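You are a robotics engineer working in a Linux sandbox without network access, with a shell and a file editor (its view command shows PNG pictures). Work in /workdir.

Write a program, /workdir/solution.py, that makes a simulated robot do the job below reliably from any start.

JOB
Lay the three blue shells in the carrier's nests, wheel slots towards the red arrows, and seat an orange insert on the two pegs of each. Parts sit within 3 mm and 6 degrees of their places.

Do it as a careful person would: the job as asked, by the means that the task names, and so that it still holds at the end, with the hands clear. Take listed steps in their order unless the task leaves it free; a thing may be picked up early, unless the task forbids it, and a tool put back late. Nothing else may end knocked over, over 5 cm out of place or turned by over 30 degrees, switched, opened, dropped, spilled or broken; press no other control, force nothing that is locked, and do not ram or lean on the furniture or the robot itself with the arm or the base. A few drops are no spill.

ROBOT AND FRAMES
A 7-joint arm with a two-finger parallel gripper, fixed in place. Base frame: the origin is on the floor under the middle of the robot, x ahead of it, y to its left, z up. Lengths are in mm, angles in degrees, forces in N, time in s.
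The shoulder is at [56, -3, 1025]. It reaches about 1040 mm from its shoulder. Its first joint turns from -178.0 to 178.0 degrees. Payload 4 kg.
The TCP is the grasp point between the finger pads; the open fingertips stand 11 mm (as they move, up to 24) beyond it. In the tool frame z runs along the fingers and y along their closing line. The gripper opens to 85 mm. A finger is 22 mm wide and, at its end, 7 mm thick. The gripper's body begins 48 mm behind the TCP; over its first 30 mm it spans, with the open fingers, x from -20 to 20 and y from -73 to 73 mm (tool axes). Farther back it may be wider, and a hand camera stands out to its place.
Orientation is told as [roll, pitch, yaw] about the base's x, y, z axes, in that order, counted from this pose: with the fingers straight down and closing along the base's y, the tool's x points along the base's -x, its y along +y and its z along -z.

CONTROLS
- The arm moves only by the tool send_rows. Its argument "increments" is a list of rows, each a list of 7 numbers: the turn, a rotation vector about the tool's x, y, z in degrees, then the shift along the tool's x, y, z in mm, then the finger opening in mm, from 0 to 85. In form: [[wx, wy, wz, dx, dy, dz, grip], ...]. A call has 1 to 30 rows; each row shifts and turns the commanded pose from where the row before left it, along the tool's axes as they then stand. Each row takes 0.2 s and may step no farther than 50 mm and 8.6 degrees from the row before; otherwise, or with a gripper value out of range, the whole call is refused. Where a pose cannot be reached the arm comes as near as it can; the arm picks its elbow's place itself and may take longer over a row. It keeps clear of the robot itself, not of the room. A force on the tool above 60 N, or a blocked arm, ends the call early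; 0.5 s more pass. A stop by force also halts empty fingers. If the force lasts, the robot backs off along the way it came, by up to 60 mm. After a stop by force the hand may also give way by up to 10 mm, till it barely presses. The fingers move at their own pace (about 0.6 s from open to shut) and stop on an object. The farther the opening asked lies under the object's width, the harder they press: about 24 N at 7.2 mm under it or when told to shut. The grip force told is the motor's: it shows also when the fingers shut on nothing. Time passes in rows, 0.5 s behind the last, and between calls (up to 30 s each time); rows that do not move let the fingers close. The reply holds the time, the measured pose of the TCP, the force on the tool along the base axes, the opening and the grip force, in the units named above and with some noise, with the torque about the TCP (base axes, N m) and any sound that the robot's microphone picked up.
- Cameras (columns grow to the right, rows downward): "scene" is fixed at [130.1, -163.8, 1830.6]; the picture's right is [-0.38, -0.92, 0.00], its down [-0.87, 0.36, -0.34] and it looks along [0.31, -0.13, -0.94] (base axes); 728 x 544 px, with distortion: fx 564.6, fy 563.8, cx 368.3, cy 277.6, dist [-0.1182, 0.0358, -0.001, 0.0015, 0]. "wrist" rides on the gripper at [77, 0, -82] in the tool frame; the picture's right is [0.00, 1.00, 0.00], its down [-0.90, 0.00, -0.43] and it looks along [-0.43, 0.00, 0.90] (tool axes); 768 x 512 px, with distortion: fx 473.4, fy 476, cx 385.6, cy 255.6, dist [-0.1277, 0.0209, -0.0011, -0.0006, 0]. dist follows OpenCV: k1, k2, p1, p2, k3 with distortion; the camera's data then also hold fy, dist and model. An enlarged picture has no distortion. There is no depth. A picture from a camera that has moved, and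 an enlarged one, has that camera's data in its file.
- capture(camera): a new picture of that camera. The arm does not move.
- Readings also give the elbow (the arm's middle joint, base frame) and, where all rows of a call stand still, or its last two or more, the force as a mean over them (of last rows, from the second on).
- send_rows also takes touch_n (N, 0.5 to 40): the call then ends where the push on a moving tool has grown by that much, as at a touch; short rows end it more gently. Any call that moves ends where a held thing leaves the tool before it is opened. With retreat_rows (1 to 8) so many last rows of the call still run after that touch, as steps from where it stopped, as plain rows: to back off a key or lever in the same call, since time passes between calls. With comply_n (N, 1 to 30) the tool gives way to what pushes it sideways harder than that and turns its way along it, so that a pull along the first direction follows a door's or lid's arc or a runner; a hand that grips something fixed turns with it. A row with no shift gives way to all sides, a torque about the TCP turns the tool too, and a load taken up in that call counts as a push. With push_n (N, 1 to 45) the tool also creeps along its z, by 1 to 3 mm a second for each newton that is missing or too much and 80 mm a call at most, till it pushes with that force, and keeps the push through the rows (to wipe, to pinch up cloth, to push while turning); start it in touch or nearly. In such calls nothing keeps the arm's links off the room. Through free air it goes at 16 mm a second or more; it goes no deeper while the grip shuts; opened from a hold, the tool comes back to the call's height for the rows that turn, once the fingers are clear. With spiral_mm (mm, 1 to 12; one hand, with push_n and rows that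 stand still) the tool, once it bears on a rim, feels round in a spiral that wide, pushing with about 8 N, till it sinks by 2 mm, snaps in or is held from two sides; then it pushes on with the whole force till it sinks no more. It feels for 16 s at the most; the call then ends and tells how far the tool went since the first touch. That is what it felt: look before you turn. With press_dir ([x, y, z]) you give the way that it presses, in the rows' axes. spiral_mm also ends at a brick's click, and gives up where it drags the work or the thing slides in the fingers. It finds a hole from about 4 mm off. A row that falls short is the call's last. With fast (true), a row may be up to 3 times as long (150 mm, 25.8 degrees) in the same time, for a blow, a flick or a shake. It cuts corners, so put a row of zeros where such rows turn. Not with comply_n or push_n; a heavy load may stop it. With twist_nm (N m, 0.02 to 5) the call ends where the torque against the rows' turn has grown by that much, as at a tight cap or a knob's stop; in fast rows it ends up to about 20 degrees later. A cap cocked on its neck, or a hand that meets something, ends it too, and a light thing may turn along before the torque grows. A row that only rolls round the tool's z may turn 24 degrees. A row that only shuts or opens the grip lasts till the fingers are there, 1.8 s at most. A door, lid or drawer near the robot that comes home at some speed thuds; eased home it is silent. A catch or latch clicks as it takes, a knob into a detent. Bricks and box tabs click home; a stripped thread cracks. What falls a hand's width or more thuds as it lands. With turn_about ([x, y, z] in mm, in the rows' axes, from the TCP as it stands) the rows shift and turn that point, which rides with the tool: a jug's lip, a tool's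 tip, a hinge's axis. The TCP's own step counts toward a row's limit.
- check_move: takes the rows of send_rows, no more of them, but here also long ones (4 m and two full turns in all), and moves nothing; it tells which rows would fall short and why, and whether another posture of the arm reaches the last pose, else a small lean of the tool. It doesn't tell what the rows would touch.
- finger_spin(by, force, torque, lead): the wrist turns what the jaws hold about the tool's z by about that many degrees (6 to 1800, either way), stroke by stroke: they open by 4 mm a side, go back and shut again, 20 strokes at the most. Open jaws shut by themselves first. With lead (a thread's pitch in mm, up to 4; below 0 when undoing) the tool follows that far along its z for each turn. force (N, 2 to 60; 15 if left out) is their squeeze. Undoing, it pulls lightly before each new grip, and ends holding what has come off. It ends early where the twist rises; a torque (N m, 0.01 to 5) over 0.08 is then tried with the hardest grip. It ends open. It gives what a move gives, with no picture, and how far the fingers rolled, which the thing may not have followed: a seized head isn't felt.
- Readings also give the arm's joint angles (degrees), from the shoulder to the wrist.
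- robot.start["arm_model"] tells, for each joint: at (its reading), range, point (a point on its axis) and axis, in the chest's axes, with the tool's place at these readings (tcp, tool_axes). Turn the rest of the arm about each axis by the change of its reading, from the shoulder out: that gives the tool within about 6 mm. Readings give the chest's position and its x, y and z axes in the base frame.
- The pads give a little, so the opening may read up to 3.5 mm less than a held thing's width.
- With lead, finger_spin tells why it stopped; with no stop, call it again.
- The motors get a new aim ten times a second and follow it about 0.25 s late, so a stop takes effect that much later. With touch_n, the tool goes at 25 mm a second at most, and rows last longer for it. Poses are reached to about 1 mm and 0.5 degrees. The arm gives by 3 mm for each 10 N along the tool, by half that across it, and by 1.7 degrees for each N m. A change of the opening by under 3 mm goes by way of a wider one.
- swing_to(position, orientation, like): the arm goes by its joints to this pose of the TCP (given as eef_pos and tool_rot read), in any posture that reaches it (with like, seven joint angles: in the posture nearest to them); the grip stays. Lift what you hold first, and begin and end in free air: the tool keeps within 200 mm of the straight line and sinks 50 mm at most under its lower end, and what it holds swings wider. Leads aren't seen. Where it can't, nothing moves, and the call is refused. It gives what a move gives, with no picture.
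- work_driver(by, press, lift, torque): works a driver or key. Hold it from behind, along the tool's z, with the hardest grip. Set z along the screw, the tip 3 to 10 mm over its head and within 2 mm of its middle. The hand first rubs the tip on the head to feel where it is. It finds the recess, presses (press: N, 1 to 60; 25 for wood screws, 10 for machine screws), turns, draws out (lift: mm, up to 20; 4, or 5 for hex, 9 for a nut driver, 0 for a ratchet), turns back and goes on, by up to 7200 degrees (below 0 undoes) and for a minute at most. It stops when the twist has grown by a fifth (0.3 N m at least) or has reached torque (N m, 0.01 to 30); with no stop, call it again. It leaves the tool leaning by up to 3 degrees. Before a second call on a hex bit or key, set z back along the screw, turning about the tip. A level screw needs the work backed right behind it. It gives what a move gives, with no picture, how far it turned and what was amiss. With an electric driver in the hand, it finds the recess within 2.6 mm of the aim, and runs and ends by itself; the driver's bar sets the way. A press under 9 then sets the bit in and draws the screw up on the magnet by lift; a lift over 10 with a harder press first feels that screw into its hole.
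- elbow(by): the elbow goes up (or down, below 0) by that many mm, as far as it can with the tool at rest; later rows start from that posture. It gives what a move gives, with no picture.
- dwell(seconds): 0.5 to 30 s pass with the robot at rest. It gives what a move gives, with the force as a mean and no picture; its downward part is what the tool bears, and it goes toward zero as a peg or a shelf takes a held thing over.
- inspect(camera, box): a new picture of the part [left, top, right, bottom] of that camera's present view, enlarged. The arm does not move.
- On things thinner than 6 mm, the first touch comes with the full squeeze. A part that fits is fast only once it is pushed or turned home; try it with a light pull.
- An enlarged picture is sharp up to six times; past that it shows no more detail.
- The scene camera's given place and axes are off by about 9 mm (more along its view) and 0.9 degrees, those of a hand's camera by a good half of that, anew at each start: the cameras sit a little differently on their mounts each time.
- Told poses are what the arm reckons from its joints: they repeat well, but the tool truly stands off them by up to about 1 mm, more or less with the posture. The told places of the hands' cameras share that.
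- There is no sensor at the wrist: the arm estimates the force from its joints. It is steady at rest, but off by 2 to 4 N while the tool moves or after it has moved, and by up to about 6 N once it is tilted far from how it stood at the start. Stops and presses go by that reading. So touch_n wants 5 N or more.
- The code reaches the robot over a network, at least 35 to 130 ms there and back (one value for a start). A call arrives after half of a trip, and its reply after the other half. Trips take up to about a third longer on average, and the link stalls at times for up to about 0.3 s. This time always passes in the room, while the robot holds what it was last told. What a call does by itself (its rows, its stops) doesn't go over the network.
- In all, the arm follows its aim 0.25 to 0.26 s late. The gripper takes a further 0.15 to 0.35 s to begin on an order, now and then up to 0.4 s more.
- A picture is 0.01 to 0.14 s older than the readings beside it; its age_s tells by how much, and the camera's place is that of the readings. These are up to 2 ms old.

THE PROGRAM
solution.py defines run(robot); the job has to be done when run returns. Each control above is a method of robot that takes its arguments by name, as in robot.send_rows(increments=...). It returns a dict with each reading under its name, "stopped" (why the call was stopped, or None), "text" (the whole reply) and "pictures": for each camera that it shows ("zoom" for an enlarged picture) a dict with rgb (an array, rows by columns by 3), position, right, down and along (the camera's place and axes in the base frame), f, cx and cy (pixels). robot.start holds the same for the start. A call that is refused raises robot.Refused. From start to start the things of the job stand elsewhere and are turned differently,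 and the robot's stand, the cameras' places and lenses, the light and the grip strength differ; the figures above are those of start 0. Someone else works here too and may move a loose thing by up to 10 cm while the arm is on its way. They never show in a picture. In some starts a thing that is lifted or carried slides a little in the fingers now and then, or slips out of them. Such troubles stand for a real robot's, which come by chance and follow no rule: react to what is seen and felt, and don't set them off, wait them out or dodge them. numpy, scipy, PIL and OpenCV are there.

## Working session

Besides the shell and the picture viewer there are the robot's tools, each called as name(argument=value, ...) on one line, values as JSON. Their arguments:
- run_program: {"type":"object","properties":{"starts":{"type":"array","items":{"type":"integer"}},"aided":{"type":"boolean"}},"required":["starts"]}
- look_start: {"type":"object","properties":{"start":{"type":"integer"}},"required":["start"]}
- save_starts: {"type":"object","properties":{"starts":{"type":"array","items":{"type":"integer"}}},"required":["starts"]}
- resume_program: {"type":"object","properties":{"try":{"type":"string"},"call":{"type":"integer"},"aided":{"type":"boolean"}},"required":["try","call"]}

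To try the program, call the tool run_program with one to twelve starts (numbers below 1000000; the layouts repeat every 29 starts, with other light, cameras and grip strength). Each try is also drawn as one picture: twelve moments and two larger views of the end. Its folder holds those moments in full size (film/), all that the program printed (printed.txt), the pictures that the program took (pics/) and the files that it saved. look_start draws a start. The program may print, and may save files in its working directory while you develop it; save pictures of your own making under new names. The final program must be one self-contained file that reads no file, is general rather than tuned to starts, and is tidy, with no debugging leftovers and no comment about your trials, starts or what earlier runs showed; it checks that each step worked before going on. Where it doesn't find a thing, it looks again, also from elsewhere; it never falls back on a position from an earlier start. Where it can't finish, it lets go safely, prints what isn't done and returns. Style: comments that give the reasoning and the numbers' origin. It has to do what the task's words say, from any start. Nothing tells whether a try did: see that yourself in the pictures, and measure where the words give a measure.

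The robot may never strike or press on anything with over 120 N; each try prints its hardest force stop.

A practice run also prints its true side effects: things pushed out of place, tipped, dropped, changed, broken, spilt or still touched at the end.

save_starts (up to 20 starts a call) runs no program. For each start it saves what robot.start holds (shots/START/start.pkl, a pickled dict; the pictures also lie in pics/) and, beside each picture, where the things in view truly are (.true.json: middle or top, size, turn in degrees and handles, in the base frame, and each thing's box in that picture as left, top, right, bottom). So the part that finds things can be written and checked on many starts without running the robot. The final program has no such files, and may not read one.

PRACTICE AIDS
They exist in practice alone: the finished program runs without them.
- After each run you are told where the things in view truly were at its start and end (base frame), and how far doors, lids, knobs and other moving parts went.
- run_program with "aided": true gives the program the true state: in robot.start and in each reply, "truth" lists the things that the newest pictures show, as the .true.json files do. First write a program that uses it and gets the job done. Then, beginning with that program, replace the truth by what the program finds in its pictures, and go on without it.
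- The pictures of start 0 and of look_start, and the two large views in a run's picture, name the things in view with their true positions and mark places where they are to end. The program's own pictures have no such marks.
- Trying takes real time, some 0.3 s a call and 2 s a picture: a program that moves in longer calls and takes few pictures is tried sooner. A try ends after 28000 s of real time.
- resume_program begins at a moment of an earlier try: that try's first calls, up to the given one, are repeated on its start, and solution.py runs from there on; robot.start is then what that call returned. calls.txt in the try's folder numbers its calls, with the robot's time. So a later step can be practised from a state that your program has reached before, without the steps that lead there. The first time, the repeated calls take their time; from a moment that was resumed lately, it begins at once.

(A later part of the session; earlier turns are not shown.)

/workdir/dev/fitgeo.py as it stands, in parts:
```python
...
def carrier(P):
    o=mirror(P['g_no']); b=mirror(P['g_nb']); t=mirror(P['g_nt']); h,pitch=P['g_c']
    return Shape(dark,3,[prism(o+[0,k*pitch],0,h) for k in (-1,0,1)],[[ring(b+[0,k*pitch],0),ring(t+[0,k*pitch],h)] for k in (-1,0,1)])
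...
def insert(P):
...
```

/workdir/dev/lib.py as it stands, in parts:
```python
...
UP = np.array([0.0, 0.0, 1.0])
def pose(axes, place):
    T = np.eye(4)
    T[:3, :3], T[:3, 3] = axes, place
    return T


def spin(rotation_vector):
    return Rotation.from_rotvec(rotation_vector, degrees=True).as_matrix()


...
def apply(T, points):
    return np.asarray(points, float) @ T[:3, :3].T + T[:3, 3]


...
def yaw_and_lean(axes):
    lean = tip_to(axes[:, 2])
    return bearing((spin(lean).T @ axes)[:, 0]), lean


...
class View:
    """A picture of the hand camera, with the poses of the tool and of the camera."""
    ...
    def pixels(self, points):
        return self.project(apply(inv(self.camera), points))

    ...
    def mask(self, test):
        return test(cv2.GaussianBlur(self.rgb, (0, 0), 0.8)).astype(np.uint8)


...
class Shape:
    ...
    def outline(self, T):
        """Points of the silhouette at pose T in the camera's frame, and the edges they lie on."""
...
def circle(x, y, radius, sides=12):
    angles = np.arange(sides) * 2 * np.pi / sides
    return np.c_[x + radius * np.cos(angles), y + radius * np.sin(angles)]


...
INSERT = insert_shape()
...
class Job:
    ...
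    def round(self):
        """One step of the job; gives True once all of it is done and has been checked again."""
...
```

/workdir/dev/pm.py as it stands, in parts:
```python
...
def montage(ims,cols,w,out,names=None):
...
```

```bash
cd /workdir; grep -n '>>' runs/012_start0/log.txt | cut -c1-120 | head -70; awk '/>> insert_round/{n++} n>=1&&n<=4' runs/012_start0/log.txt | cut -c1-210 | sed 's/ t [0-9.]* \[.*$//' | head -130
```

```text
1:>> find_carrier 
11:>> shell_round 
22:>> lay_shell  (-53.0 -221.6 -8.4 y-6.9 t0.2,-0.2) 100.00
29:>> take  75.60 82.60
34:>> set_down  (6.5 100.1 32.3 y-179.4 t-0.2,-0.0) 85.00
38:>> check  100.00
43:>> shell_round 
60:>> lay_shell  (-30.5 -349.4 -8.1 y9.1 t0.0,-0.0) 0.00
67:>> take  75.60 82.60
72:>> set_down  (5.9 0.1 31.7 y179.8 t0.1,-0.2) 85.00
76:>> check  0.00
81:>> shell_round 
104:>> fetch_shell  (-47.8 -544.6 -8.4 y96.0 t-0.1,-0.0) v24
112:>> take  0.80 7
120:>> shell_round 
144:>> lay_shell  (-85.0 -422.1 -8.8 y93.2 t-0.2,-0.1) -100.00
151:>> take  75.60 82.60
156:>> set_down  (6.0 -99.9 31.6 y-179.5 t0.3,0.2) 85.00
160:>> check  -100.00
165:>> insert_round 
170:>> handle_insert  (-67.3 230.8 6.8 y-81.6 t0.2,-0.3) v38 v37
179:>> take  24.30 29.80
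181:>> seat  (-504.9 76.1 -747.2 y180.0 t0.0,0.0) 0.00
194:>> check  0.00
199:>> insert_round 
204:>> handle_insert  (56.5 233.5 8.5 y-88.9 t-0.2,0.1) v49 v48
213:>> take  24.30 29.80
217:>> recover 
219:>> insert_round 
223:>> handle_insert  (81.6 236.1 2.6 y-91.4 t0.1,26.1) v52 v51
231:>> lay_flat  (82.2 237.7 1.8 y-91.3 t0.4,26.3) v51
243:>> take  49.30 57.30
250:>> insert_round 
257:>> handle_insert  (-4.7 225.2 8.1 y-96.7 t20.6,0.2) v58 v57
263:>> lay_flat  (-5.3 225.2 7.4 y-96.6 t19.6,0.5) v57
273:>> take  46.16 57.30
277:>> recover 
279:>> insert_round 
283:>> handle_insert  (86.1 326.4 -3.8 y-89.9 t-1.8,-0.7) v62 v61
292:>> take  24.30 29.80
296:>> recover 
298:>> insert_round 
302:>> handle_insert  (94.4 327.8 -5.3 y-90.5 t-1.6,-0.5) v65 v64
311:>> take  24.30 29.80
315:>> recover 
317:>> insert_round 
321:>> handle_insert  (102.2 328.0 -4.2 y-93.7 t-1.8,-0.4) v68 v67
330:>> take  24.30 29.80
334:>> recover 
336:>> insert_round 
340:>> handle_insert  (110.5 328.3 -4.7 y-94.1 t-1.5,-0.5) v71 v70
349:>> take  24.30 29.80
353:>> recover 
355:>> insert_round 
359:>> handle_insert  (117.5 327.9 -5.5 y-92.3 t-1.1,-0.4) v74 v73
368:>> take  24.30 29.80
372:>> recover 
374:>> recover 
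>> insert_round 
      move (-16.7 177.2 338.4 y-180.0 t3.8,-15.9) 40  -> None (-15.8 177.6 338.9 y179.9 t3.6,-15.9) op 85.1 F [0.2, 0.9, 0.9]
      move (-27.7 -63.9 338.4 y-180.0 t-5.9,-17.6) 40  -> None (-27.1 -64.3 337.1 y-179.8 t-5.7,-17.5) op 85.1 F [-0.3, -0.3, 0.6]
    locate [v38] [INSERT] (-67.5 231.5 5.7 y-81.6 t-0.3,-0.0) -> [(-67.3 230.8 6.8 y-81.6 t0.2,-0.3) 0.97]
    fit_insert [v38] [437.4, 157.5, 774.4] -> (-67.3 230.8 6.8 y-81.6 t0.2,-0.3)
>> handle_insert  (-67.3 230.8 6.8 y-81.6 t0.2,-0.3) v38 v37
      grip 38.00  -> 38.50 (-27.2 -64.4 337.0 y-179.9 t-5.9,-17.4) op 38.5 F [-0.2, -0.3, 0.3]
      move (-67.3 230.8 76.0 y98.4 t0.0,0.0) 40  -> None (-66.8 231.7 77.0 y98.1 t0.2,0.2) op 38.5 F [-1.4, 0.1, 1.6]
      move (-67.3 230.8 71.0 y98.4 t0.0,0.0) 15  -> None (-67.6 230.1 71.1 y98.7 t-0.1,-0.2) op 38.5 F [-0.9, 0.3, 2.1]
    locate [v39] [INSERT] (-67.3 232.8 4.5 y-81.3 t0.6,-1.7) -> [(-66.5 231.9 7.5 y-81.5 t-0.3,-0.3) 0.99]
    fit_insert [v38 v39] [437.6, 155.0, 778.2] -> (-66.5 231.9 7.5 y-81.5 t-0.3,-0.3)
      move (-66.5 231.9 41.8 y98.5 t0.0,0.0) 10 {'within': 1} -> None (-66.7 232.2 41.5 y98.6 t0.0,-0.2) op 38.5 F [0.3, -0.5, 0.9]
      feel (-66.5 231.9 31.8 y98.5 t0.0,0.0) 2  -> 0.87 (-65.8 232.0 32.3 y98.7 t0.2,0.3) op 38.5 F [0.9, 0.1, 0.7]
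      move (-66.5 231.9 31.8 y98.5 t0.0,0.0) 2 {'within': 0.5} -> None (-66.0 231.8 32.2 y98.7 t0.2,0.3) op 38.5 F [0.7, 0.8, 0.5]
>> take  24.30 29.80
      grip 0  -> 27.90 (-66.0 231.8 32.2 y98.7 t0.2,0.3) op 27.9 F [0.8, 0.8, 0.4]
>> seat  (-504.9 76.1 -747.2 y180.0 t0.0,0.0) 0.00
      move (-66.0 231.8 76.0 y98.7 t0.2,0.3) 15  -> None (-66.1 232.4 75.6 y98.7 t0.2,0.2) op 27.9 F [-0.5, -1.0, 0.7]
      move (-24.9 0.4 76.0 y-179.8 t0.1,0.3) 25  -> None (-25.5 -0.5 77.1 y179.8 t-0.1,0.5) op 27.9 F [-0.4, 0.6, 0.6]
      move (-24.9 0.4 72.3 y-179.8 t0.1,0.3) 15  -> None (-24.7 1.1 71.6 y-179.7 t-0.1,0.5) op 27.9 F [-0.2, -0.4, 0.7]
    locate [v40] [SHELL] (0.0 0.5 0.9 y0.2 t0.1,0.3) -> [(0.2 0.8 1.0 y0.3 t0.1,0.1) 0.69]
    locate [v41] [PEGS] (0.2 0.8 1.0 y0.3 t0.1,0.1) -> [(0.1 0.6 1.0 y0.2 t0.1,0.1) 1.00]
    locate [v42] [INSERT] (-24.9 1.0 47.3 y0.3 t-0.1,0.5) -> [(-25.2 0.8 46.5 y0.5 t-0.0,0.7) 0.89]
      move (0.4 0.8 38.1 y-180.0 t0.0,-0.1) 10 {'within': 1} -> None (0.4 1.0 38.4 y-179.7 t0.2,-0.2) op 27.9 F [-0.3, -0.9, 1.5]
    locate [v43] [INSERT] (0.2 0.8 13.2 y0.5 t0.3,-0.0) -> [(0.0 0.9 13.0 y0.4 t0.5,-0.0) 0.89]
      move (0.6 0.9 35.8 y-179.9 t-0.2,-0.1) 2 {'within': 0.3} -> None (0.5 0.8 35.5 y-179.7 t-0.1,-0.7) op 27.9 F [-0.7, 0.2, -0.2]
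      feel (0.6 0.9 28.3 y-179.9 t-0.2,-0.1) 1  -> 1.26 (0.5 0.8 29.6 y-179.7 t-0.3,-0.0) op 27.9 F [-1.1, 0.1, 2.4]
    locate [v44] [INSERT] (0.0 0.4 4.2 y0.4 t-0.0,0.2) -> [(-0.1 0.4 4.1 y0.3 t-0.0,0.2) 0.90]
      grip 34  -> 34.10 (0.5 0.6 29.5 y179.8 t-0.3,0.0) op 34.1 F [-0.6, 0.2, 2.7]
>> check  0.00
      move (0.5 0.6 76.0 y179.8 t-0.3,0.0) 15  -> None (0.1 1.1 74.5 y179.8 t-0.4,0.0) op 34.1 F [-0.1, -1.8, 0.6]
      move (-25.0 0.0 76.0 y180.0 t0.0,0.0) 40  -> None (-24.9 -0.4 76.2 y-179.7 t0.3,0.2) op 34.1 F [0.5, -0.1, 0.8]
    locate [v45] [SHELL] (-0.0 0.0 0.0 y0.0 t0.0,0.0) -> [(-0.4 0.5 0.9 y0.3 t-0.1,0.3) 0.82]
    locate [v46] [INSERT] (-0.4 0.5 2.9 y0.3 t-0.1,0.3) -> [(-0.2 0.8 3.6 y0.3 t0.0,0.0) 0.98]
>> insert_round 
      move (-16.7 177.2 338.4 y-180.0 t3.8,-15.9) 40  -> None (-17.2 177.0 338.1 y179.8 t3.6,-16.3) op 34.1 F [0.2, -0.4, 1.1]
      move (-27.7 -63.9 338.4 y-180.0 t-5.9,-17.6) 40  -> None (-27.0 -64.1 338.6 y-179.7 t-5.8,-17.6) op 34.1 F [-1.0, -2.0, -0.8]
    locate [v49] [INSERT] (56.7 235.0 6.1 y-88.9 t-0.3,-0.2) -> [(56.5 233.5 8.5 y-88.9 t-0.2,0.1) 0.97]
    fit_insert [v49] [562.2, 162.3, 774.4] -> (56.5 233.5 8.5 y-88.9 t-0.2,0.1)
>> handle_insert  (56.5 233.5 8.5 y-88.9 t-0.2,0.1) v49 v48
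      grip 38.00  -> 38.10 (-26.8 -63.7 338.6 y-179.7 t-5.9,-17.6) op 38.1 F [-1.0, -1.5, -1.0]
      move (56.5 233.5 76.0 y91.1 t0.0,0.0) 40  -> None (56.1 233.8 76.3 y90.9 t-0.0,0.3) op 38.1 F [1.0, -2.2, -1.6]
      move (56.5 233.5 72.7 y91.1 t0.0,0.0) 15  -> None (57.3 233.4 72.4 y91.0 t-0.0,0.2) op 38.1 F [1.4, -1.5, -0.6]
    locate [v50] [INSERT] (57.0 237.9 2.5 y-88.6 t1.5,-0.8) -> [(57.4 235.8 7.7 y-88.9 t-0.4,-0.2) 0.98]
    fit_insert [v49 v50] [561.3, 157.8, 779.9] -> (57.4 235.8 7.7 y-88.9 t-0.4,-0.2)
      move (57.4 235.8 41.9 y91.1 t0.0,0.0) 10 {'within': 1} -> None (57.7 235.4 41.8 y91.0 t-0.2,-0.2) op 38.1 F [0.2, -1.5, -0.9]
      feel (57.4 235.8 31.9 y91.1 t0.0,0.0) 2  -> 0.50 (57.0 235.9 31.7 y91.5 t0.3,-0.5) op 38.1 F [-1.6, -1.7, 0.3]
      move (57.4 235.8 31.9 y91.1 t0.0,0.0) 2 {'within': 0.5} -> None (57.2 235.8 31.7 y91.0 t-0.0,0.2) op 38.1 F [-1.8, -1.0, -0.3]
>> take  24.30 29.80
      grip 0  -> 0.00 (57.6 236.3 34.9 y91.0 t0.1,0.1) op 0.0 F [-1.9, -0.6, 5.4]
      grip 38.00  -> 38.10 (57.5 236.5 34.9 y91.0 t-0.0,0.2) op 38.1 F [-0.4, -0.4, 0.1]
!! take the fingers did not close on the part as they should
>> recover 
      move (57.5 236.5 76.0 y91.0 t-0.0,0.2) 15  -> None (57.6 237.0 75.9 y91.0 t-0.0,0.2) op 38.1 F [0.1, 0.1, -0.4]
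>> insert_round 
      move (-16.7 177.2 338.4 y-180.0 t3.8,-15.9) 40  -> None (-15.6 177.1 338.4 y179.9 t3.8,-15.7) op 38.1 F [1.0, -0.2, -0.9]
    locate [v52] [INSERT] (81.7 236.2 1.1 y-91.5 t-0.5,26.3) -> [(81.6 236.1 2.6 y-91.4 t0.1,26.1) 0.98]
    fit_insert [v52] [587.9, 161.2, 774.4] -> (81.6 236.1 2.6 y-91.4 t0.1,26.1)
>> handle_insert  (81.6 236.1 2.6 y-91.4 t0.1,26.1) v52 v51
      grip 38.00  -> 38.10 (-15.5 177.2 338.3 y179.8 t3.7,-15.7) op 38.1 F [1.1, 0.2, -0.8]
      move (-35.1 177.2 338.3 y179.8 t3.7,-15.7) 40  -> None (-35.1 176.6 338.0 y179.8 t3.8,-15.7) op 38.1 F [-1.1, 0.4, 0.8]
      move (-35.1 236.1 76.0 y-91.4 t0.0,0.0) 40  -> None (-34.9 236.0 76.1 y-91.4 t-0.1,-0.1) op 38.1 F [-0.7, -0.3, 0.3]
      move (81.6 236.1 76.0 y-91.4 t0.0,0.0) 40  -> None (81.7 235.7 76.1 y-91.4 t-0.1,0.0) op 38.1 F [0.3, -0.2, 0.5]
      move (81.6 236.1 66.8 y-91.4 t0.0,0.0) 15  -> None (80.7 236.9 66.7 y-91.4 t-0.1,0.0) op 38.1 F [-0.1, -0.1, 1.4]
    locate [v53] [INSERT] (82.0 236.5 -0.5 y-91.5 t-0.4,25.6) -> [(82.2 237.7 1.8 y-91.3 t0.4,26.3) 0.97]
    fit_insert [v52 v53] [586.4, 160.4, 774.0] -> (82.2 237.7 1.8 y-91.3 t0.4,26.3)
>> lay_flat  (82.2 237.7 1.8 y-91.3 t0.4,26.3) v51
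    free_spot  v51 [587.0, 162.0, 773.2] -> [587.0, 254.0, 759.4]
      move (80.7 236.9 76.0 y-91.4 t-0.1,0.0) 15  -> None (81.8 236.2 76.4 y-91.4 t-0.1,-0.1) op 38.1 F [0.7, 0.6, 1.6]
      move (-35.1 236.2 76.4 y-91.4 t-0.1,-0.1) 40  -> None (-35.9 235.9 76.3 y-91.3 t0.0,0.0) op 38.1 F [-0.2, -0.4, 0.0]
      move (-35.1 237.8 76.0 y-1.3 t0.0,0.0) 40  -> None (-34.5 238.2 76.6 y-1.1 t-0.1,0.1) op 38.1 F [-1.0, 0.2, 1.0]
      move (77.3 237.8 76.0 y-1.3 t0.0,0.0) 40  -> None (77.6 237.3 75.9 y-1.2 t0.3,-0.0) op 38.1 F [-0.7, 0.4, 0.4]
      move (77.3 237.8 66.7 y-1.3 t0.0,0.0) 15  -> None (76.5 238.5 67.0 y-1.1 t-0.2,0.1) op 38.1 F [-0.7, 0.5, -0.1]
      grip 65.30  -> 66.00 (77.4 238.3 66.8 y-1.1 t-0.2,0.1) op 66.0 F [-0.9, 0.5, 1.0]
    locate [v54] [INSERT] (82.2 237.7 1.8 y-91.3 t0.4,26.3) -> [(82.3 237.0 1.3 y-91.4 t-0.1,25.9) 0.98]
      move (77.3 237.8 51.7 y-1.3 t0.0,0.0) 10 {'within': 1} -> None (76.7 238.0 51.7 y-1.1 t-0.2,0.1) op 66.0 F [0.9, 0.7, 0.7]
      feel (77.3 237.8 26.7 y-1.3 t0.0,0.0) 2  -> 0.62 (76.7 237.6 26.7 y-1.4 t0.1,-0.0) op 66.0 F [-0.7, -0.1, -0.5]
      move (77.3 237.8 24.2 y-1.3 t0.0,0.0) 2 {'within': 0.5} -> None (77.4 237.6 24.1 y-1.3 t-0.1,0.0) op 66.0 F [-0.4, -0.5, 0.5]
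>> take  49.30 57.30
      grip 0  -> 56.10 (77.4 237.6 24.2 y-1.3 t-0.1,0.0) op 56.1 F [-0.3, -0.1, 0.2]
      move (77.4 237.6 76.0 y-1.3 t-0.1,0.0) 15  -> None (77.4 237.6 76.7 y-1.4 t-0.1,0.0) op 56.1 F [0.7, -1.0, 0.8]
      move (82.2 329.7 76.0 y-1.3 t0.0,0.0) 25  -> None (81.7 329.7 75.7 y-1.3 t-0.1,0.0) op 56.1 F [-0.7, 0.9, 0.1]
      move (82.2 329.7 32.9 y-1.3 t0.0,0.0) 10  -> None (82.4 329.7 32.2 y-1.3 t-0.1,0.0) op 56.1 F [-0.3, -0.5, 1.3]
      feel (82.2 329.7 4.9 y-1.3 t0.0,0.0) 2  -> 11.99 (82.9 329.4 16.9 y-1.3 t-0.1,0.0) op 56.1 F [0.1, -0.1, 0.5]
      grip 67.30  -> 67.50 (82.9 329.5 16.9 y-0.8 t-0.1,0.0) op 67.5 F [0.0, -0.2, 0.4]
>> insert_round 
      move (82.9 329.5 76.0 y-0.8 t-0.1,0.0) 15  -> None (82.6 329.2 76.4 y-0.8 t-0.1,0.0) op 67.5 F [0.7, -1.0, 0.8]
      move (-16.7 177.2 338.4 y-180.0 t3.8,-15.9) 40  -> None (-18.3 176.9 337.6 y180.0 t4.1,-15.8) op 67.5 F [0.4, 0.0, -0.8]
      move (-27.7 -63.9 338.4 y-180.0 t-5.9,-17.6) 40  -> None (-28.9 -64.2 339.5 y179.6 t-5.8,-17.7) op 67.5 F [0.6, -0.3, -0.4]
      move (-86.6 331.3 338.4 y-180.0 t18.1,-25.4) 40  -> None (-86.1 331.3 338.7 y179.7 t18.3,-25.5) op 67.5 F [-0.4, 0.5, -2.0]
    locate [v58] [INSERT] (-4.5 224.8 5.8 y-96.9 t20.8,-0.6) -> [(-4.7 225.2 8.1 y-96.7 t20.6,0.2) 0.98]
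    fit_insert [v58] [500.9, 147.4, 774.4] -> (-4.7 225.2 8.1 y-96.7 t20.6,0.2)
>> handle_insert  (-4.7 225.2 8.1 y-96.7 t20.6,0.2) v58 v57
      grip 38.00  -> 37.60 (-86.2 331.4 338.6 y179.7 t18.3,-25.5) op 37.6 F [-0.9, 0.5, -1.7]
      move (-4.7 225.2 76.0 y83.3 t0.0,0.0) 40  -> None (-4.4 224.0 76.2 y83.4 t0.0,0.0) op 37.6 F [-1.1, -0.2, 2.2]
      move (-4.7 225.2 72.3 y83.3 t0.0,0.0) 15  -> None (-4.5 226.1 72.6 y83.5 t-0.0,-0.1) op 37.6 F [-1.1, -0.7, 2.5]
    locate [v59] [INSERT] (-4.9 225.1 7.4 y-97.1 t21.0,-1.8) -> [(-5.3 225.2 7.4 y-96.6 t19.6,0.5) 0.99]
    fit_insert [v58 v59] [500.1, 149.5, 779.5] -> (-5.3 225.2 7.4 y-96.6 t19.6,0.5)
>> lay_flat  (-5.3 225.2 7.4 y-96.6 t19.6,0.5) v57
    free_spot  v57 [499.5, 149.5, 778.8] -> [499.5, 253.5, 759.4]
      move (-4.5 226.1 76.0 y83.5 t-0.0,-0.1) 15  -> None (-4.7 225.9 76.0 y83.5 t-0.0,-0.1) op 37.6 F [-1.4, -1.2, 1.9]
      move (-11.2 225.5 76.0 y172.9 t0.0,0.0) 40  -> None (-10.6 225.4 76.2 y172.9 t0.1,0.1) op 37.6 F [-0.2, -1.1, 0.2]
      move (-11.2 225.5 61.4 y172.9 t0.0,0.0) 15  -> None (-11.3 225.6 61.5 y172.8 t0.0,0.1) op 37.6 F [-0.8, -1.3, 0.3]
      grip 62.16  -> 62.70 (-11.3 225.6 61.6 y172.8 t0.0,0.1) op 62.7 F [-0.9, -1.5, 0.0]
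    locate [v60] [INSERT] (-5.3 225.2 7.4 y-96.6 t19.6,0.5) -> [(-4.9 225.1 6.8 y-96.7 t20.6,-0.2) 1.00]
      move (-11.2 225.5 46.4 y172.9 t0.0,0.0) 10 {'within': 1} -> None (-11.8 225.5 45.9 y172.8 t-0.2,-0.3) op 62.7 F [-0.1, 0.1, -0.1]
      feel (-11.2 225.5 21.4 y172.9 t0.0,0.0) 2  -> 0.26 (-11.4 225.6 21.6 y172.8 t-0.1,0.3) op 62.7 F [0.5, -0.4, 0.3]
      move (-11.2 225.5 18.9 y172.9 t0.0,0.0) 2 {'within': 0.5} -> None (-11.1 225.8 18.8 y173.4 t0.0,0.2) op 62.7 F [0.1, -0.2, 0.3]
>> take  46.16 57.30
      grip 0  -> 34.10 (-7.0 226.8 30.5 y173.4 t-0.5,-0.6) op 34.1 F [0.8, -0.5, 20.5]
      grip 62.16  -> 62.50 (-6.9 226.9 30.6 y173.1 t-0.7,-0.5) op 62.5 F [-0.8, 0.2, -1.3]
!! take the fingers did not close on the part as they should
>> recover 
      move (-6.9 226.9 76.0 y173.1 t-0.7,-0.5) 15  -> None (-7.0 226.9 76.2 y173.2 t-0.7,-0.5) op 62.5 F [0.0, 0.8, 0.6]
```

View /workdir/runs/012_start0/film.png

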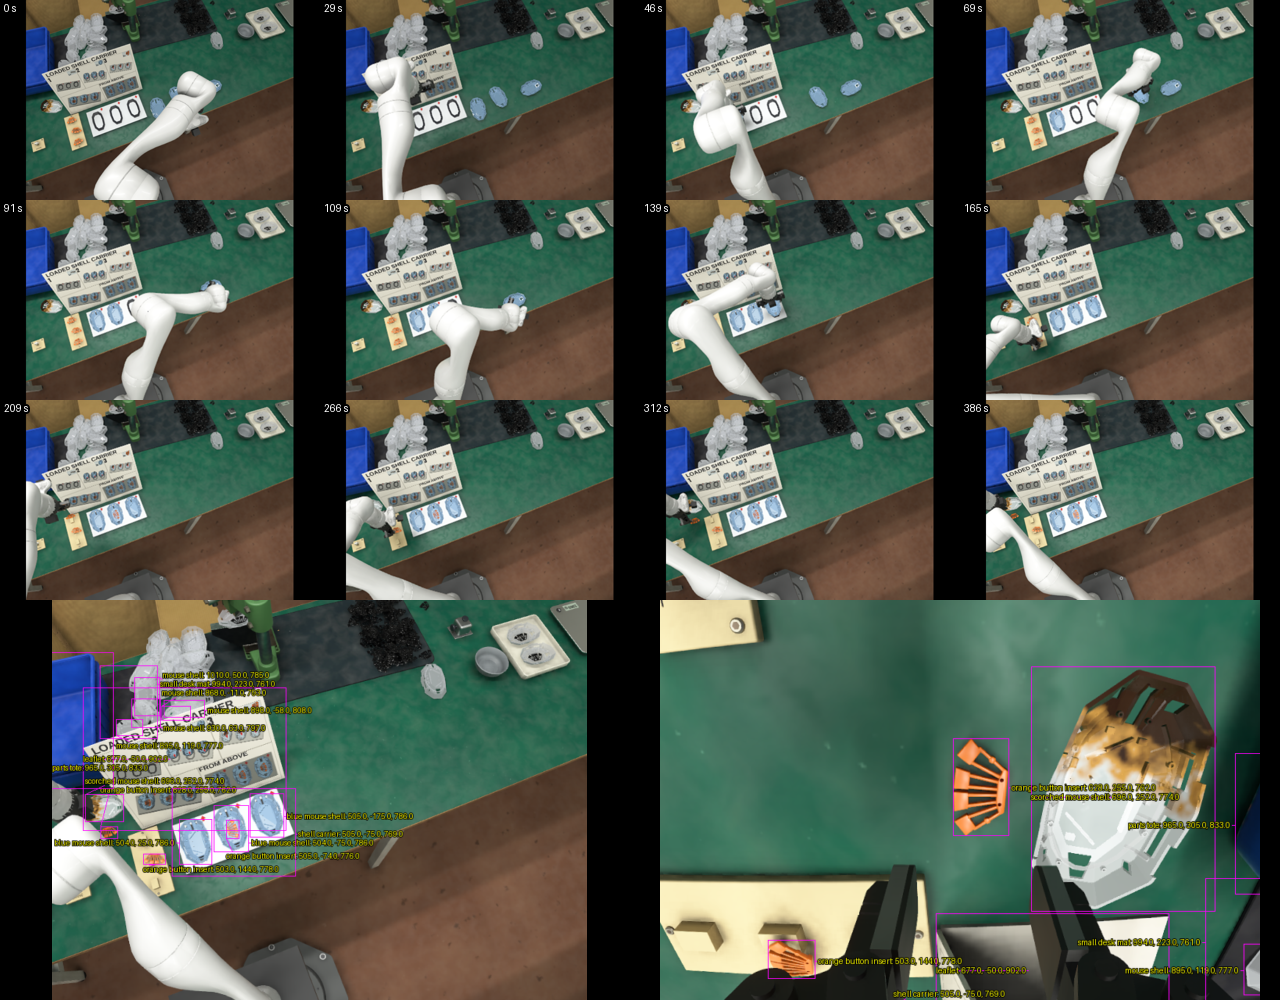

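```bash
cd /workdir; sed -n '38,42p;76,80p;104,119p;160,164p;279,297p' runs/012_start0/log.txt | cut -c1-210 | sed 's/ t [0-9.]* \[.*$//'; cat dev/o1.py | head -40; cat dev/mont.py
```

```text
>> check  100.00
      move (6.7 100.1 76.0 y-179.2 t-0.3,0.1) 15  -> None (7.3 100.3 76.3 y-179.2 t-0.2,-0.0) op 85.1 F [-1.3, 0.7, -0.5]
      move (-25.0 100.0 76.0 y180.0 t0.0,0.0) 40  -> None (-25.1 99.8 75.7 y-179.7 t-0.2,0.1) op 85.1 F [-0.4, 1.2, 1.4]
    locate [v11] [SHELL] (0.0 100.0 0.0 y0.0 t0.0,0.0) -> [(-0.0 99.9 0.6 y0.1 t-0.0,0.4) 0.93]
    locate [v12] [INSERT] (-0.0 99.9 2.6 y0.1 t-0.0,0.4) -> [(0.5 100.1 4.1 y0.2 t-2.5,-4.0) 0.58]
>> check  0.00
      move (6.0 0.7 76.0 y180.0 t0.2,-0.2) 15  -> None (6.0 0.4 76.5 y180.0 t0.2,-0.2) op 85.1 F [-1.1, 0.8, 1.2]
      move (-25.0 0.0 76.0 y180.0 t0.0,0.0) 40  -> None (-24.8 0.1 75.9 y180.0 t-0.2,-0.1) op 85.1 F [-0.5, 0.3, 0.8]
    locate [v19] [SHELL] (-0.0 0.0 0.0 y0.0 t0.0,0.0) -> [(0.0 0.5 0.9 y0.2 t0.1,0.3) 0.93]
    locate [v20] [INSERT] (0.0 0.5 2.9 y0.2 t0.1,0.3) -> [(-0.3 0.3 1.8 y0.4 t-5.3,2.5) 0.60]
>> fetch_shell  (-47.8 -544.6 -8.4 y96.0 t-0.1,-0.0) v24
    free_spot  v24 [394.5, -522.1, 1024.8] -> [422.5, -498.1, 759.4]
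      move (-97.8 -477.4 76.0 y52.0 t-15.5,-19.7) 40  -> None (-97.0 -478.5 77.0 y51.9 t-16.0,-19.9) op 85.1 F [1.2, -1.7, -0.4]
      move (-97.8 -477.4 73.5 y52.0 t-15.5,-19.7) 15  -> None (-97.2 -477.6 73.7 y52.0 t-15.4,-19.7) op 85.1 F [2.2, -1.9, 0.1]
    locate [v26] [SHELL] (-47.8 -544.6 -8.4 y96.0 t-0.1,-0.0) -> [(-47.5 -546.1 -10.5 y96.0 t-0.2,0.4) 0.85]
      grip 20  -> 20.50 (-97.3 -477.6 73.6 y52.0 t-15.4,-19.7) op 20.5 F [2.3, -1.9, 0.1]
      move (-85.5 -488.0 40.0 y52.1 t-15.6,-19.4) 10  -> None (-85.5 -488.0 39.8 y52.1 t-15.7,-19.5) op 20.5 F [0.2, -1.0, -0.1]
      feel (-80.6 -491.9 26.4 y52.1 t-15.6,-19.4) 3  -> 0.73 (-80.4 -491.2 26.3 y52.1 t-15.7,-19.5) op 20.5 F [-0.1, 0.1, 1.9]
>> take  0.80 7
      grip 0  -> 2.90 (-80.7 -492.3 27.0 y52.1 t-15.7,-19.0) op 2.9 F [-0.1, -0.1, 2.9]
      move (-80.7 -492.3 76.0 y52.1 t-15.7,-19.0) 15  -> None (-80.8 -491.5 75.4 y52.1 t-15.5,-19.0) op 2.4 F [0.5, -2.2, -0.4]
      move (-116.0 -368.5 76.0 y52.1 t-15.7,-19.0) 25  -> None (-116.7 -368.9 76.5 y52.1 t-15.5,-19.0) op 2.4 F [0.5, -1.8, -0.3]
      move (-116.0 -368.5 57.0 y52.1 t-15.7,-19.0) 10  -> None (-116.3 -368.8 56.5 y52.1 t-15.7,-19.5) op 2.4 F [0.0, -0.2, -0.8]
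      feel (-116.0 -368.5 23.0 y52.1 t-15.7,-19.0) 3  -> 3.23 (-116.1 -367.3 26.0 y52.3 t-16.1,-18.9) op 2.9 F [0.5, 0.3, 4.4]
      grip 16  -> 16.10 (-116.2 -367.3 26.2 y52.3 t-16.2,-19.0) op 16.1 F [0.3, -1.0, -0.5]
      move (-129.0 -356.3 62.5 y52.3 t-16.2,-19.0) 10  -> None (-128.9 -355.9 62.1 y52.4 t-16.2,-18.7) op 16.1 F [1.1, -1.2, 0.4]
>> check  -100.00
      move (6.3 -100.3 76.0 y-179.6 t0.4,0.1) 15  -> None (6.3 -100.2 76.2 y-179.5 t0.4,0.1) op 85.1 F [0.8, -0.6, 0.9]
      move (-25.0 -100.0 76.0 y180.0 t0.0,0.0) 40  -> None (-24.4 -100.1 75.8 y-179.7 t0.1,0.1) op 85.1 F [0.3, -0.4, 1.0]
    locate [v34] [SHELL] (-0.0 -100.0 0.0 y0.0 t0.0,0.0) -> [(0.2 -100.4 1.1 y-0.1 t-0.3,0.2) 0.92]
    locate [v35] [INSERT] (0.2 -100.3 3.1 y-0.1 t-0.3,0.2) -> [(0.1 -100.3 2.9 y-1.0 t0.9,2.0) 0.59]
>> insert_round 
      move (-16.7 177.2 338.4 y-180.0 t3.8,-15.9) 40  -> None (-16.4 176.5 338.3 y180.0 t3.7,-15.9) op 62.5 F [0.9, -0.9, -0.9]
    locate [v62] [INSERT] (86.9 328.8 -10.7 y-89.8 t-1.2,-0.1) -> [(86.1 326.4 -3.8 y-89.9 t-1.8,-0.7) 0.81]
    fit_insert [v62] [592.0, 255.3, 774.4] -> (86.1 326.4 -3.8 y-89.9 t-1.8,-0.7)
>> handle_insert  (86.1 326.4 -3.8 y-89.9 t-1.8,-0.7) v62 v61
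      grip 38.00  -> 38.10 (-16.3 176.8 337.9 y180.0 t3.7,-15.8) op 38.1 F [0.6, -0.5, -1.2]
      move (86.1 326.4 76.0 y90.1 t0.0,0.0) 40  -> None (86.1 326.9 76.3 y89.9 t0.1,-0.1) op 38.1 F [0.1, -0.9, 1.5]
      move (86.1 326.4 60.4 y90.1 t0.0,0.0) 15  -> None (86.2 326.0 60.9 y90.4 t0.1,-0.1) op 38.1 F [0.8, -0.7, 0.8]
    locate [v63] [INSERT] (86.8 328.6 -9.3 y-89.8 t-2.4,-0.1) -> [(87.1 328.5 -8.4 y-89.7 t-1.5,-0.3) 0.74]
    fit_insert [v62 v63] [590.9, 250.7, 767.6] -> (87.1 328.5 -8.4 y-89.7 t-1.5,-0.3)
      move (87.1 328.5 25.8 y90.3 t0.0,0.0) 10 {'within': 1} -> None (87.1 328.9 25.6 y90.4 t0.1,-0.1) op 38.1 F [-0.6, 0.6, 1.5]
      feel (87.1 328.5 15.8 y90.3 t0.0,0.0) 2  -> 0.66 (87.1 328.6 15.2 y90.4 t-0.3,0.1) op 38.1 F [-0.9, 0.3, 0.4]
      move (87.1 328.5 15.8 y90.3 t0.0,0.0) 2 {'within': 0.5} -> None (87.2 328.6 15.4 y90.4 t0.1,-0.1) op 38.1 F [-0.4, 0.1, 0.6]
>> take  24.30 29.80
      grip 0  -> 0.00 (87.0 328.8 16.8 y90.1 t-0.2,0.3) op 0.0 F [-0.6, -0.2, 3.6]
      grip 38.00  -> 38.10 (87.2 328.7 15.7 y90.1 t-0.1,0.3) op 38.1 F [0.3, 0.1, 2.0]
!! take the fingers did not close on the part as they should
>> recover 
      move (87.2 328.7 76.0 y90.1 t-0.1,0.3) 15  -> None (86.3 328.3 76.3 y90.1 t-0.1,0.3) op 38.1 F [-0.3, -1.1, -0.5]
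import sys; sys.path.insert(0,'dev')
import lib,pickle,time; from lib import *; from pm import montage
np.set_printoptions(suppress=True,precision=2,linewidth=200)
def show(T): return None if T is None else np.r_[T[:3,3],yaw_of(T),tilt(T)].round(1).tolist()
def draw(v,items):
    im=np.ascontiguousarray(v.rgb[:,:,::-1].astype(np.uint8))
    for sh,T in items:
        if T is None: continue
        P,_=sh.outline(inv(v.camera)@T)
        for p in v.pixels(apply(T,P)): cv2.circle(im,tuple(int(round(c*16)) for c in np.clip(p,-1e4,1e4)),14,(255,0,255),-1,cv2.LINE_AA,4)
    return im
if __name__=='__main__':
  real=lib.solve; ims=[]
  def spy(*a):
    x,h=real(*a); spy.h=np.round(h,2); spy.x=x; return x,h
  lib.solve=spy
  for s in (3,4,10,13,15,21,22,25):
    def V(n,m=TOLD_MOUNT): return View(*pickle.load(open(f'runs/009_start{s}/{n}.pkl','rb')),m)
    t=time.time(); C=spot_carrier(V('v1'))
    M,C=calibrate([V(n) for n in ('v1','c0','c1','c2')],C); print(s,'cal',spy.x[:6],spy.h,show(C))
    card,h=locate([V('v1',M),V('v0',M),V('v2',M)],[CARD],C@flat(94.5,25,-12),[15,25,0,0,0,4],25); print('  card',show(inv(C)@card),h)
    v=V('v0',M); out=[]
    for g in spot_shells(v,card,C[2,3]-12): S=fit_shell(v,g); print('  shell',show(g),show(S)); out.append((SHELL,S))
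    v2=V('v2',M); P=[p for _,p in orange_patches(v2,without_card(v2,is_insert,card),C[2,3]+5)]; print('  ins',np.round(P).tolist())
    p=min(P,key=lambda p:norm(p-apply(C,[-5,235,5])))
    for ns in (('i0z','i1z'),('i1z','i2z'),('v2','i0z')):
        I=fit_insert([V(n,M) for n in ns],p); print('  I',show(I),spy.h)
    ims+=[draw(V('v1',M),[(CARD,card),(RINGS,C),(FINGERS,V('v1').tool)]),draw(V('i1z',M),[(INSERT,I)])]
    print('  t',time.time()-t)
  montage(ims,4,480,'/tmp/a.png')
import sys,cv2,numpy as np
out=sys.argv[1]; cols=int(sys.argv[2]); w=int(sys.argv[3]); fs=sys.argv[4:]
ims=[]
for f in fs:
    im=cv2.imread(f); h=int(w*im.shape[0]/im.shape[1]); im=cv2.resize(im,(w,h),interpolation=cv2.INTER_AREA if w<im.shape[1] else cv2.INTER_CUBIC)
    cv2.putText(im,f.split('/')[-1],(5,16),0,0.5,(0,255,255),1); ims.append(im)
H=max(i.shape[0] for i in ims)
ims=[np.pad(i,((0,H-i.shape[0]),(0,0),(0,0))) for i in ims]
while len(ims)%cols: ims.append(np.zeros_like(ims[0]))
cv2.imwrite(out,np.vstack([np.hstack(ims[i:i+cols]) for i in range(0,len(ims),cols)]))
```

```bash
cd /workdir; cat > dev/h.py <<'E'
import sys; sys.path.insert(0,'/workdir/dev')
import lib,pickle,time,glob,os,re; from lib import *; from pm import montage
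np.set_printoptions(suppress=True,precision=2,linewidth=200)
def load(run,n):
    f=glob.glob(f'/workdir/runs/{run}*/v{n:03d}.pkl')[0] if '/' not in run else f'{run}/v{n:03d}.pkl'
    d=pickle.load(open(f,'rb')); v=View.__new__(View)
    v.rgb=cv2.imdecode(d['jpg'],1).astype(np.float32); v.layers={}
    for k in ('tool','camera','focal','centre','dist','carrier','card'): setattr(v,k,d[k])
    return v
def P(x,y,z,yaw,a=0,b=0): return pose(spin([a,b,0])@spin(yaw*UP),[x,y,z])
def show(T,C=np.eye(4)):
    if T is None: return None
    T=inv(C)@T; y,l=yaw_and_lean(T[:3,:3]); return '(%.2f %.2f %.2f y%.1f t%.1f,%.1f)'%(*T[:3,3],y,l[0],l[1])
def draw(v,items=(),label=None):
    im=np.ascontiguousarray(v.rgb[:,:,::-1].astype(np.uint8))
    for sh,T in items:
        if T is None: continue
        Q,_=sh.outline(inv(v.camera)@T)
        for p in v.pixels(apply(T,Q)): cv2.circle(im,tuple(int(round(c*16)) for c in np.clip(p,-1e4,1e4)),14,(255,0,255),-1,cv2.LINE_AA,4)
    if label: cv2.putText(im,str(label),(5,30),0,1,(0,255,255),2)
    return im
if __name__=='__main__':
    run=sys.argv[1]; ns=list(map(int,sys.argv[2:]))
    montage([draw(load(run,n),label=n) for n in ns],min(3,len(ns)),500 if len(ns)>2 else 700,'/tmp/a.png')
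E
cat dev/pm.py; python3 - <<'E'
import sys; sys.path.insert(0,'/workdir/dev')
from h import *
r='012_start0'
ims=[]
v=load(r,36); im=draw(v); im[v.mask(is_insert)>0]=(255,0,255); ims+=[draw(v),im]
v=load(r,50); ims.append(draw(v,[(INSERT,v.carrier@P(57.4,235.8,7.7,-88.9,-.4,-.2))]))
v=load(r,63); ims.append(draw(v,[(INSERT,v.carrier@P(87.1,328.5,-8.4,-89.7,-1.5,-.3))]))
v=load(r,44); ims.append(draw(v,[(INSERT,v.carrier@P(-0.1,0.4,4.1,0.3,0,.2))]))
v=load(r,46); ims.append(draw(v,[(INSERT,v.carrier@P(-0.2,0.8,3.6,0.3,0,0))]))
montage(ims,2,768,'/tmp/a.png')
E
```

```text
import sys,cv2,pickle,numpy as np
def montage(ims,cols,w,out,names=None):
    res=[]
    for k,im in enumerate(ims):
        h=int(w*im.shape[0]/im.shape[1]); im=cv2.resize(im,(w,h),interpolation=cv2.INTER_AREA if w<im.shape[1] else cv2.INTER_CUBIC)
        if names: cv2.putText(im,names[k],(5,16),0,0.5,(0,255,255),1)
        res.append(im)
    H=max(i.shape[0] for i in res); res=[np.pad(i,((0,H-i.shape[0]),(0,0),(0,0))) for i in res]
    while len(res)%cols: res.append(np.zeros_like(res[0]))
    cv2.imwrite(out,np.vstack([np.hstack(res[i:i+cols]) for i in range(0,len(res),cols)]))
if __name__=='__main__':
    fs=sys.argv[4:]; montage([np.ascontiguousarray(pickle.load(open(f,'rb'))[0]['rgb'][:,:,::-1]) for f in fs],int(sys.argv[2]),int(sys.argv[3]),sys.argv[1],[f[5:-4] for f in fs])
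```

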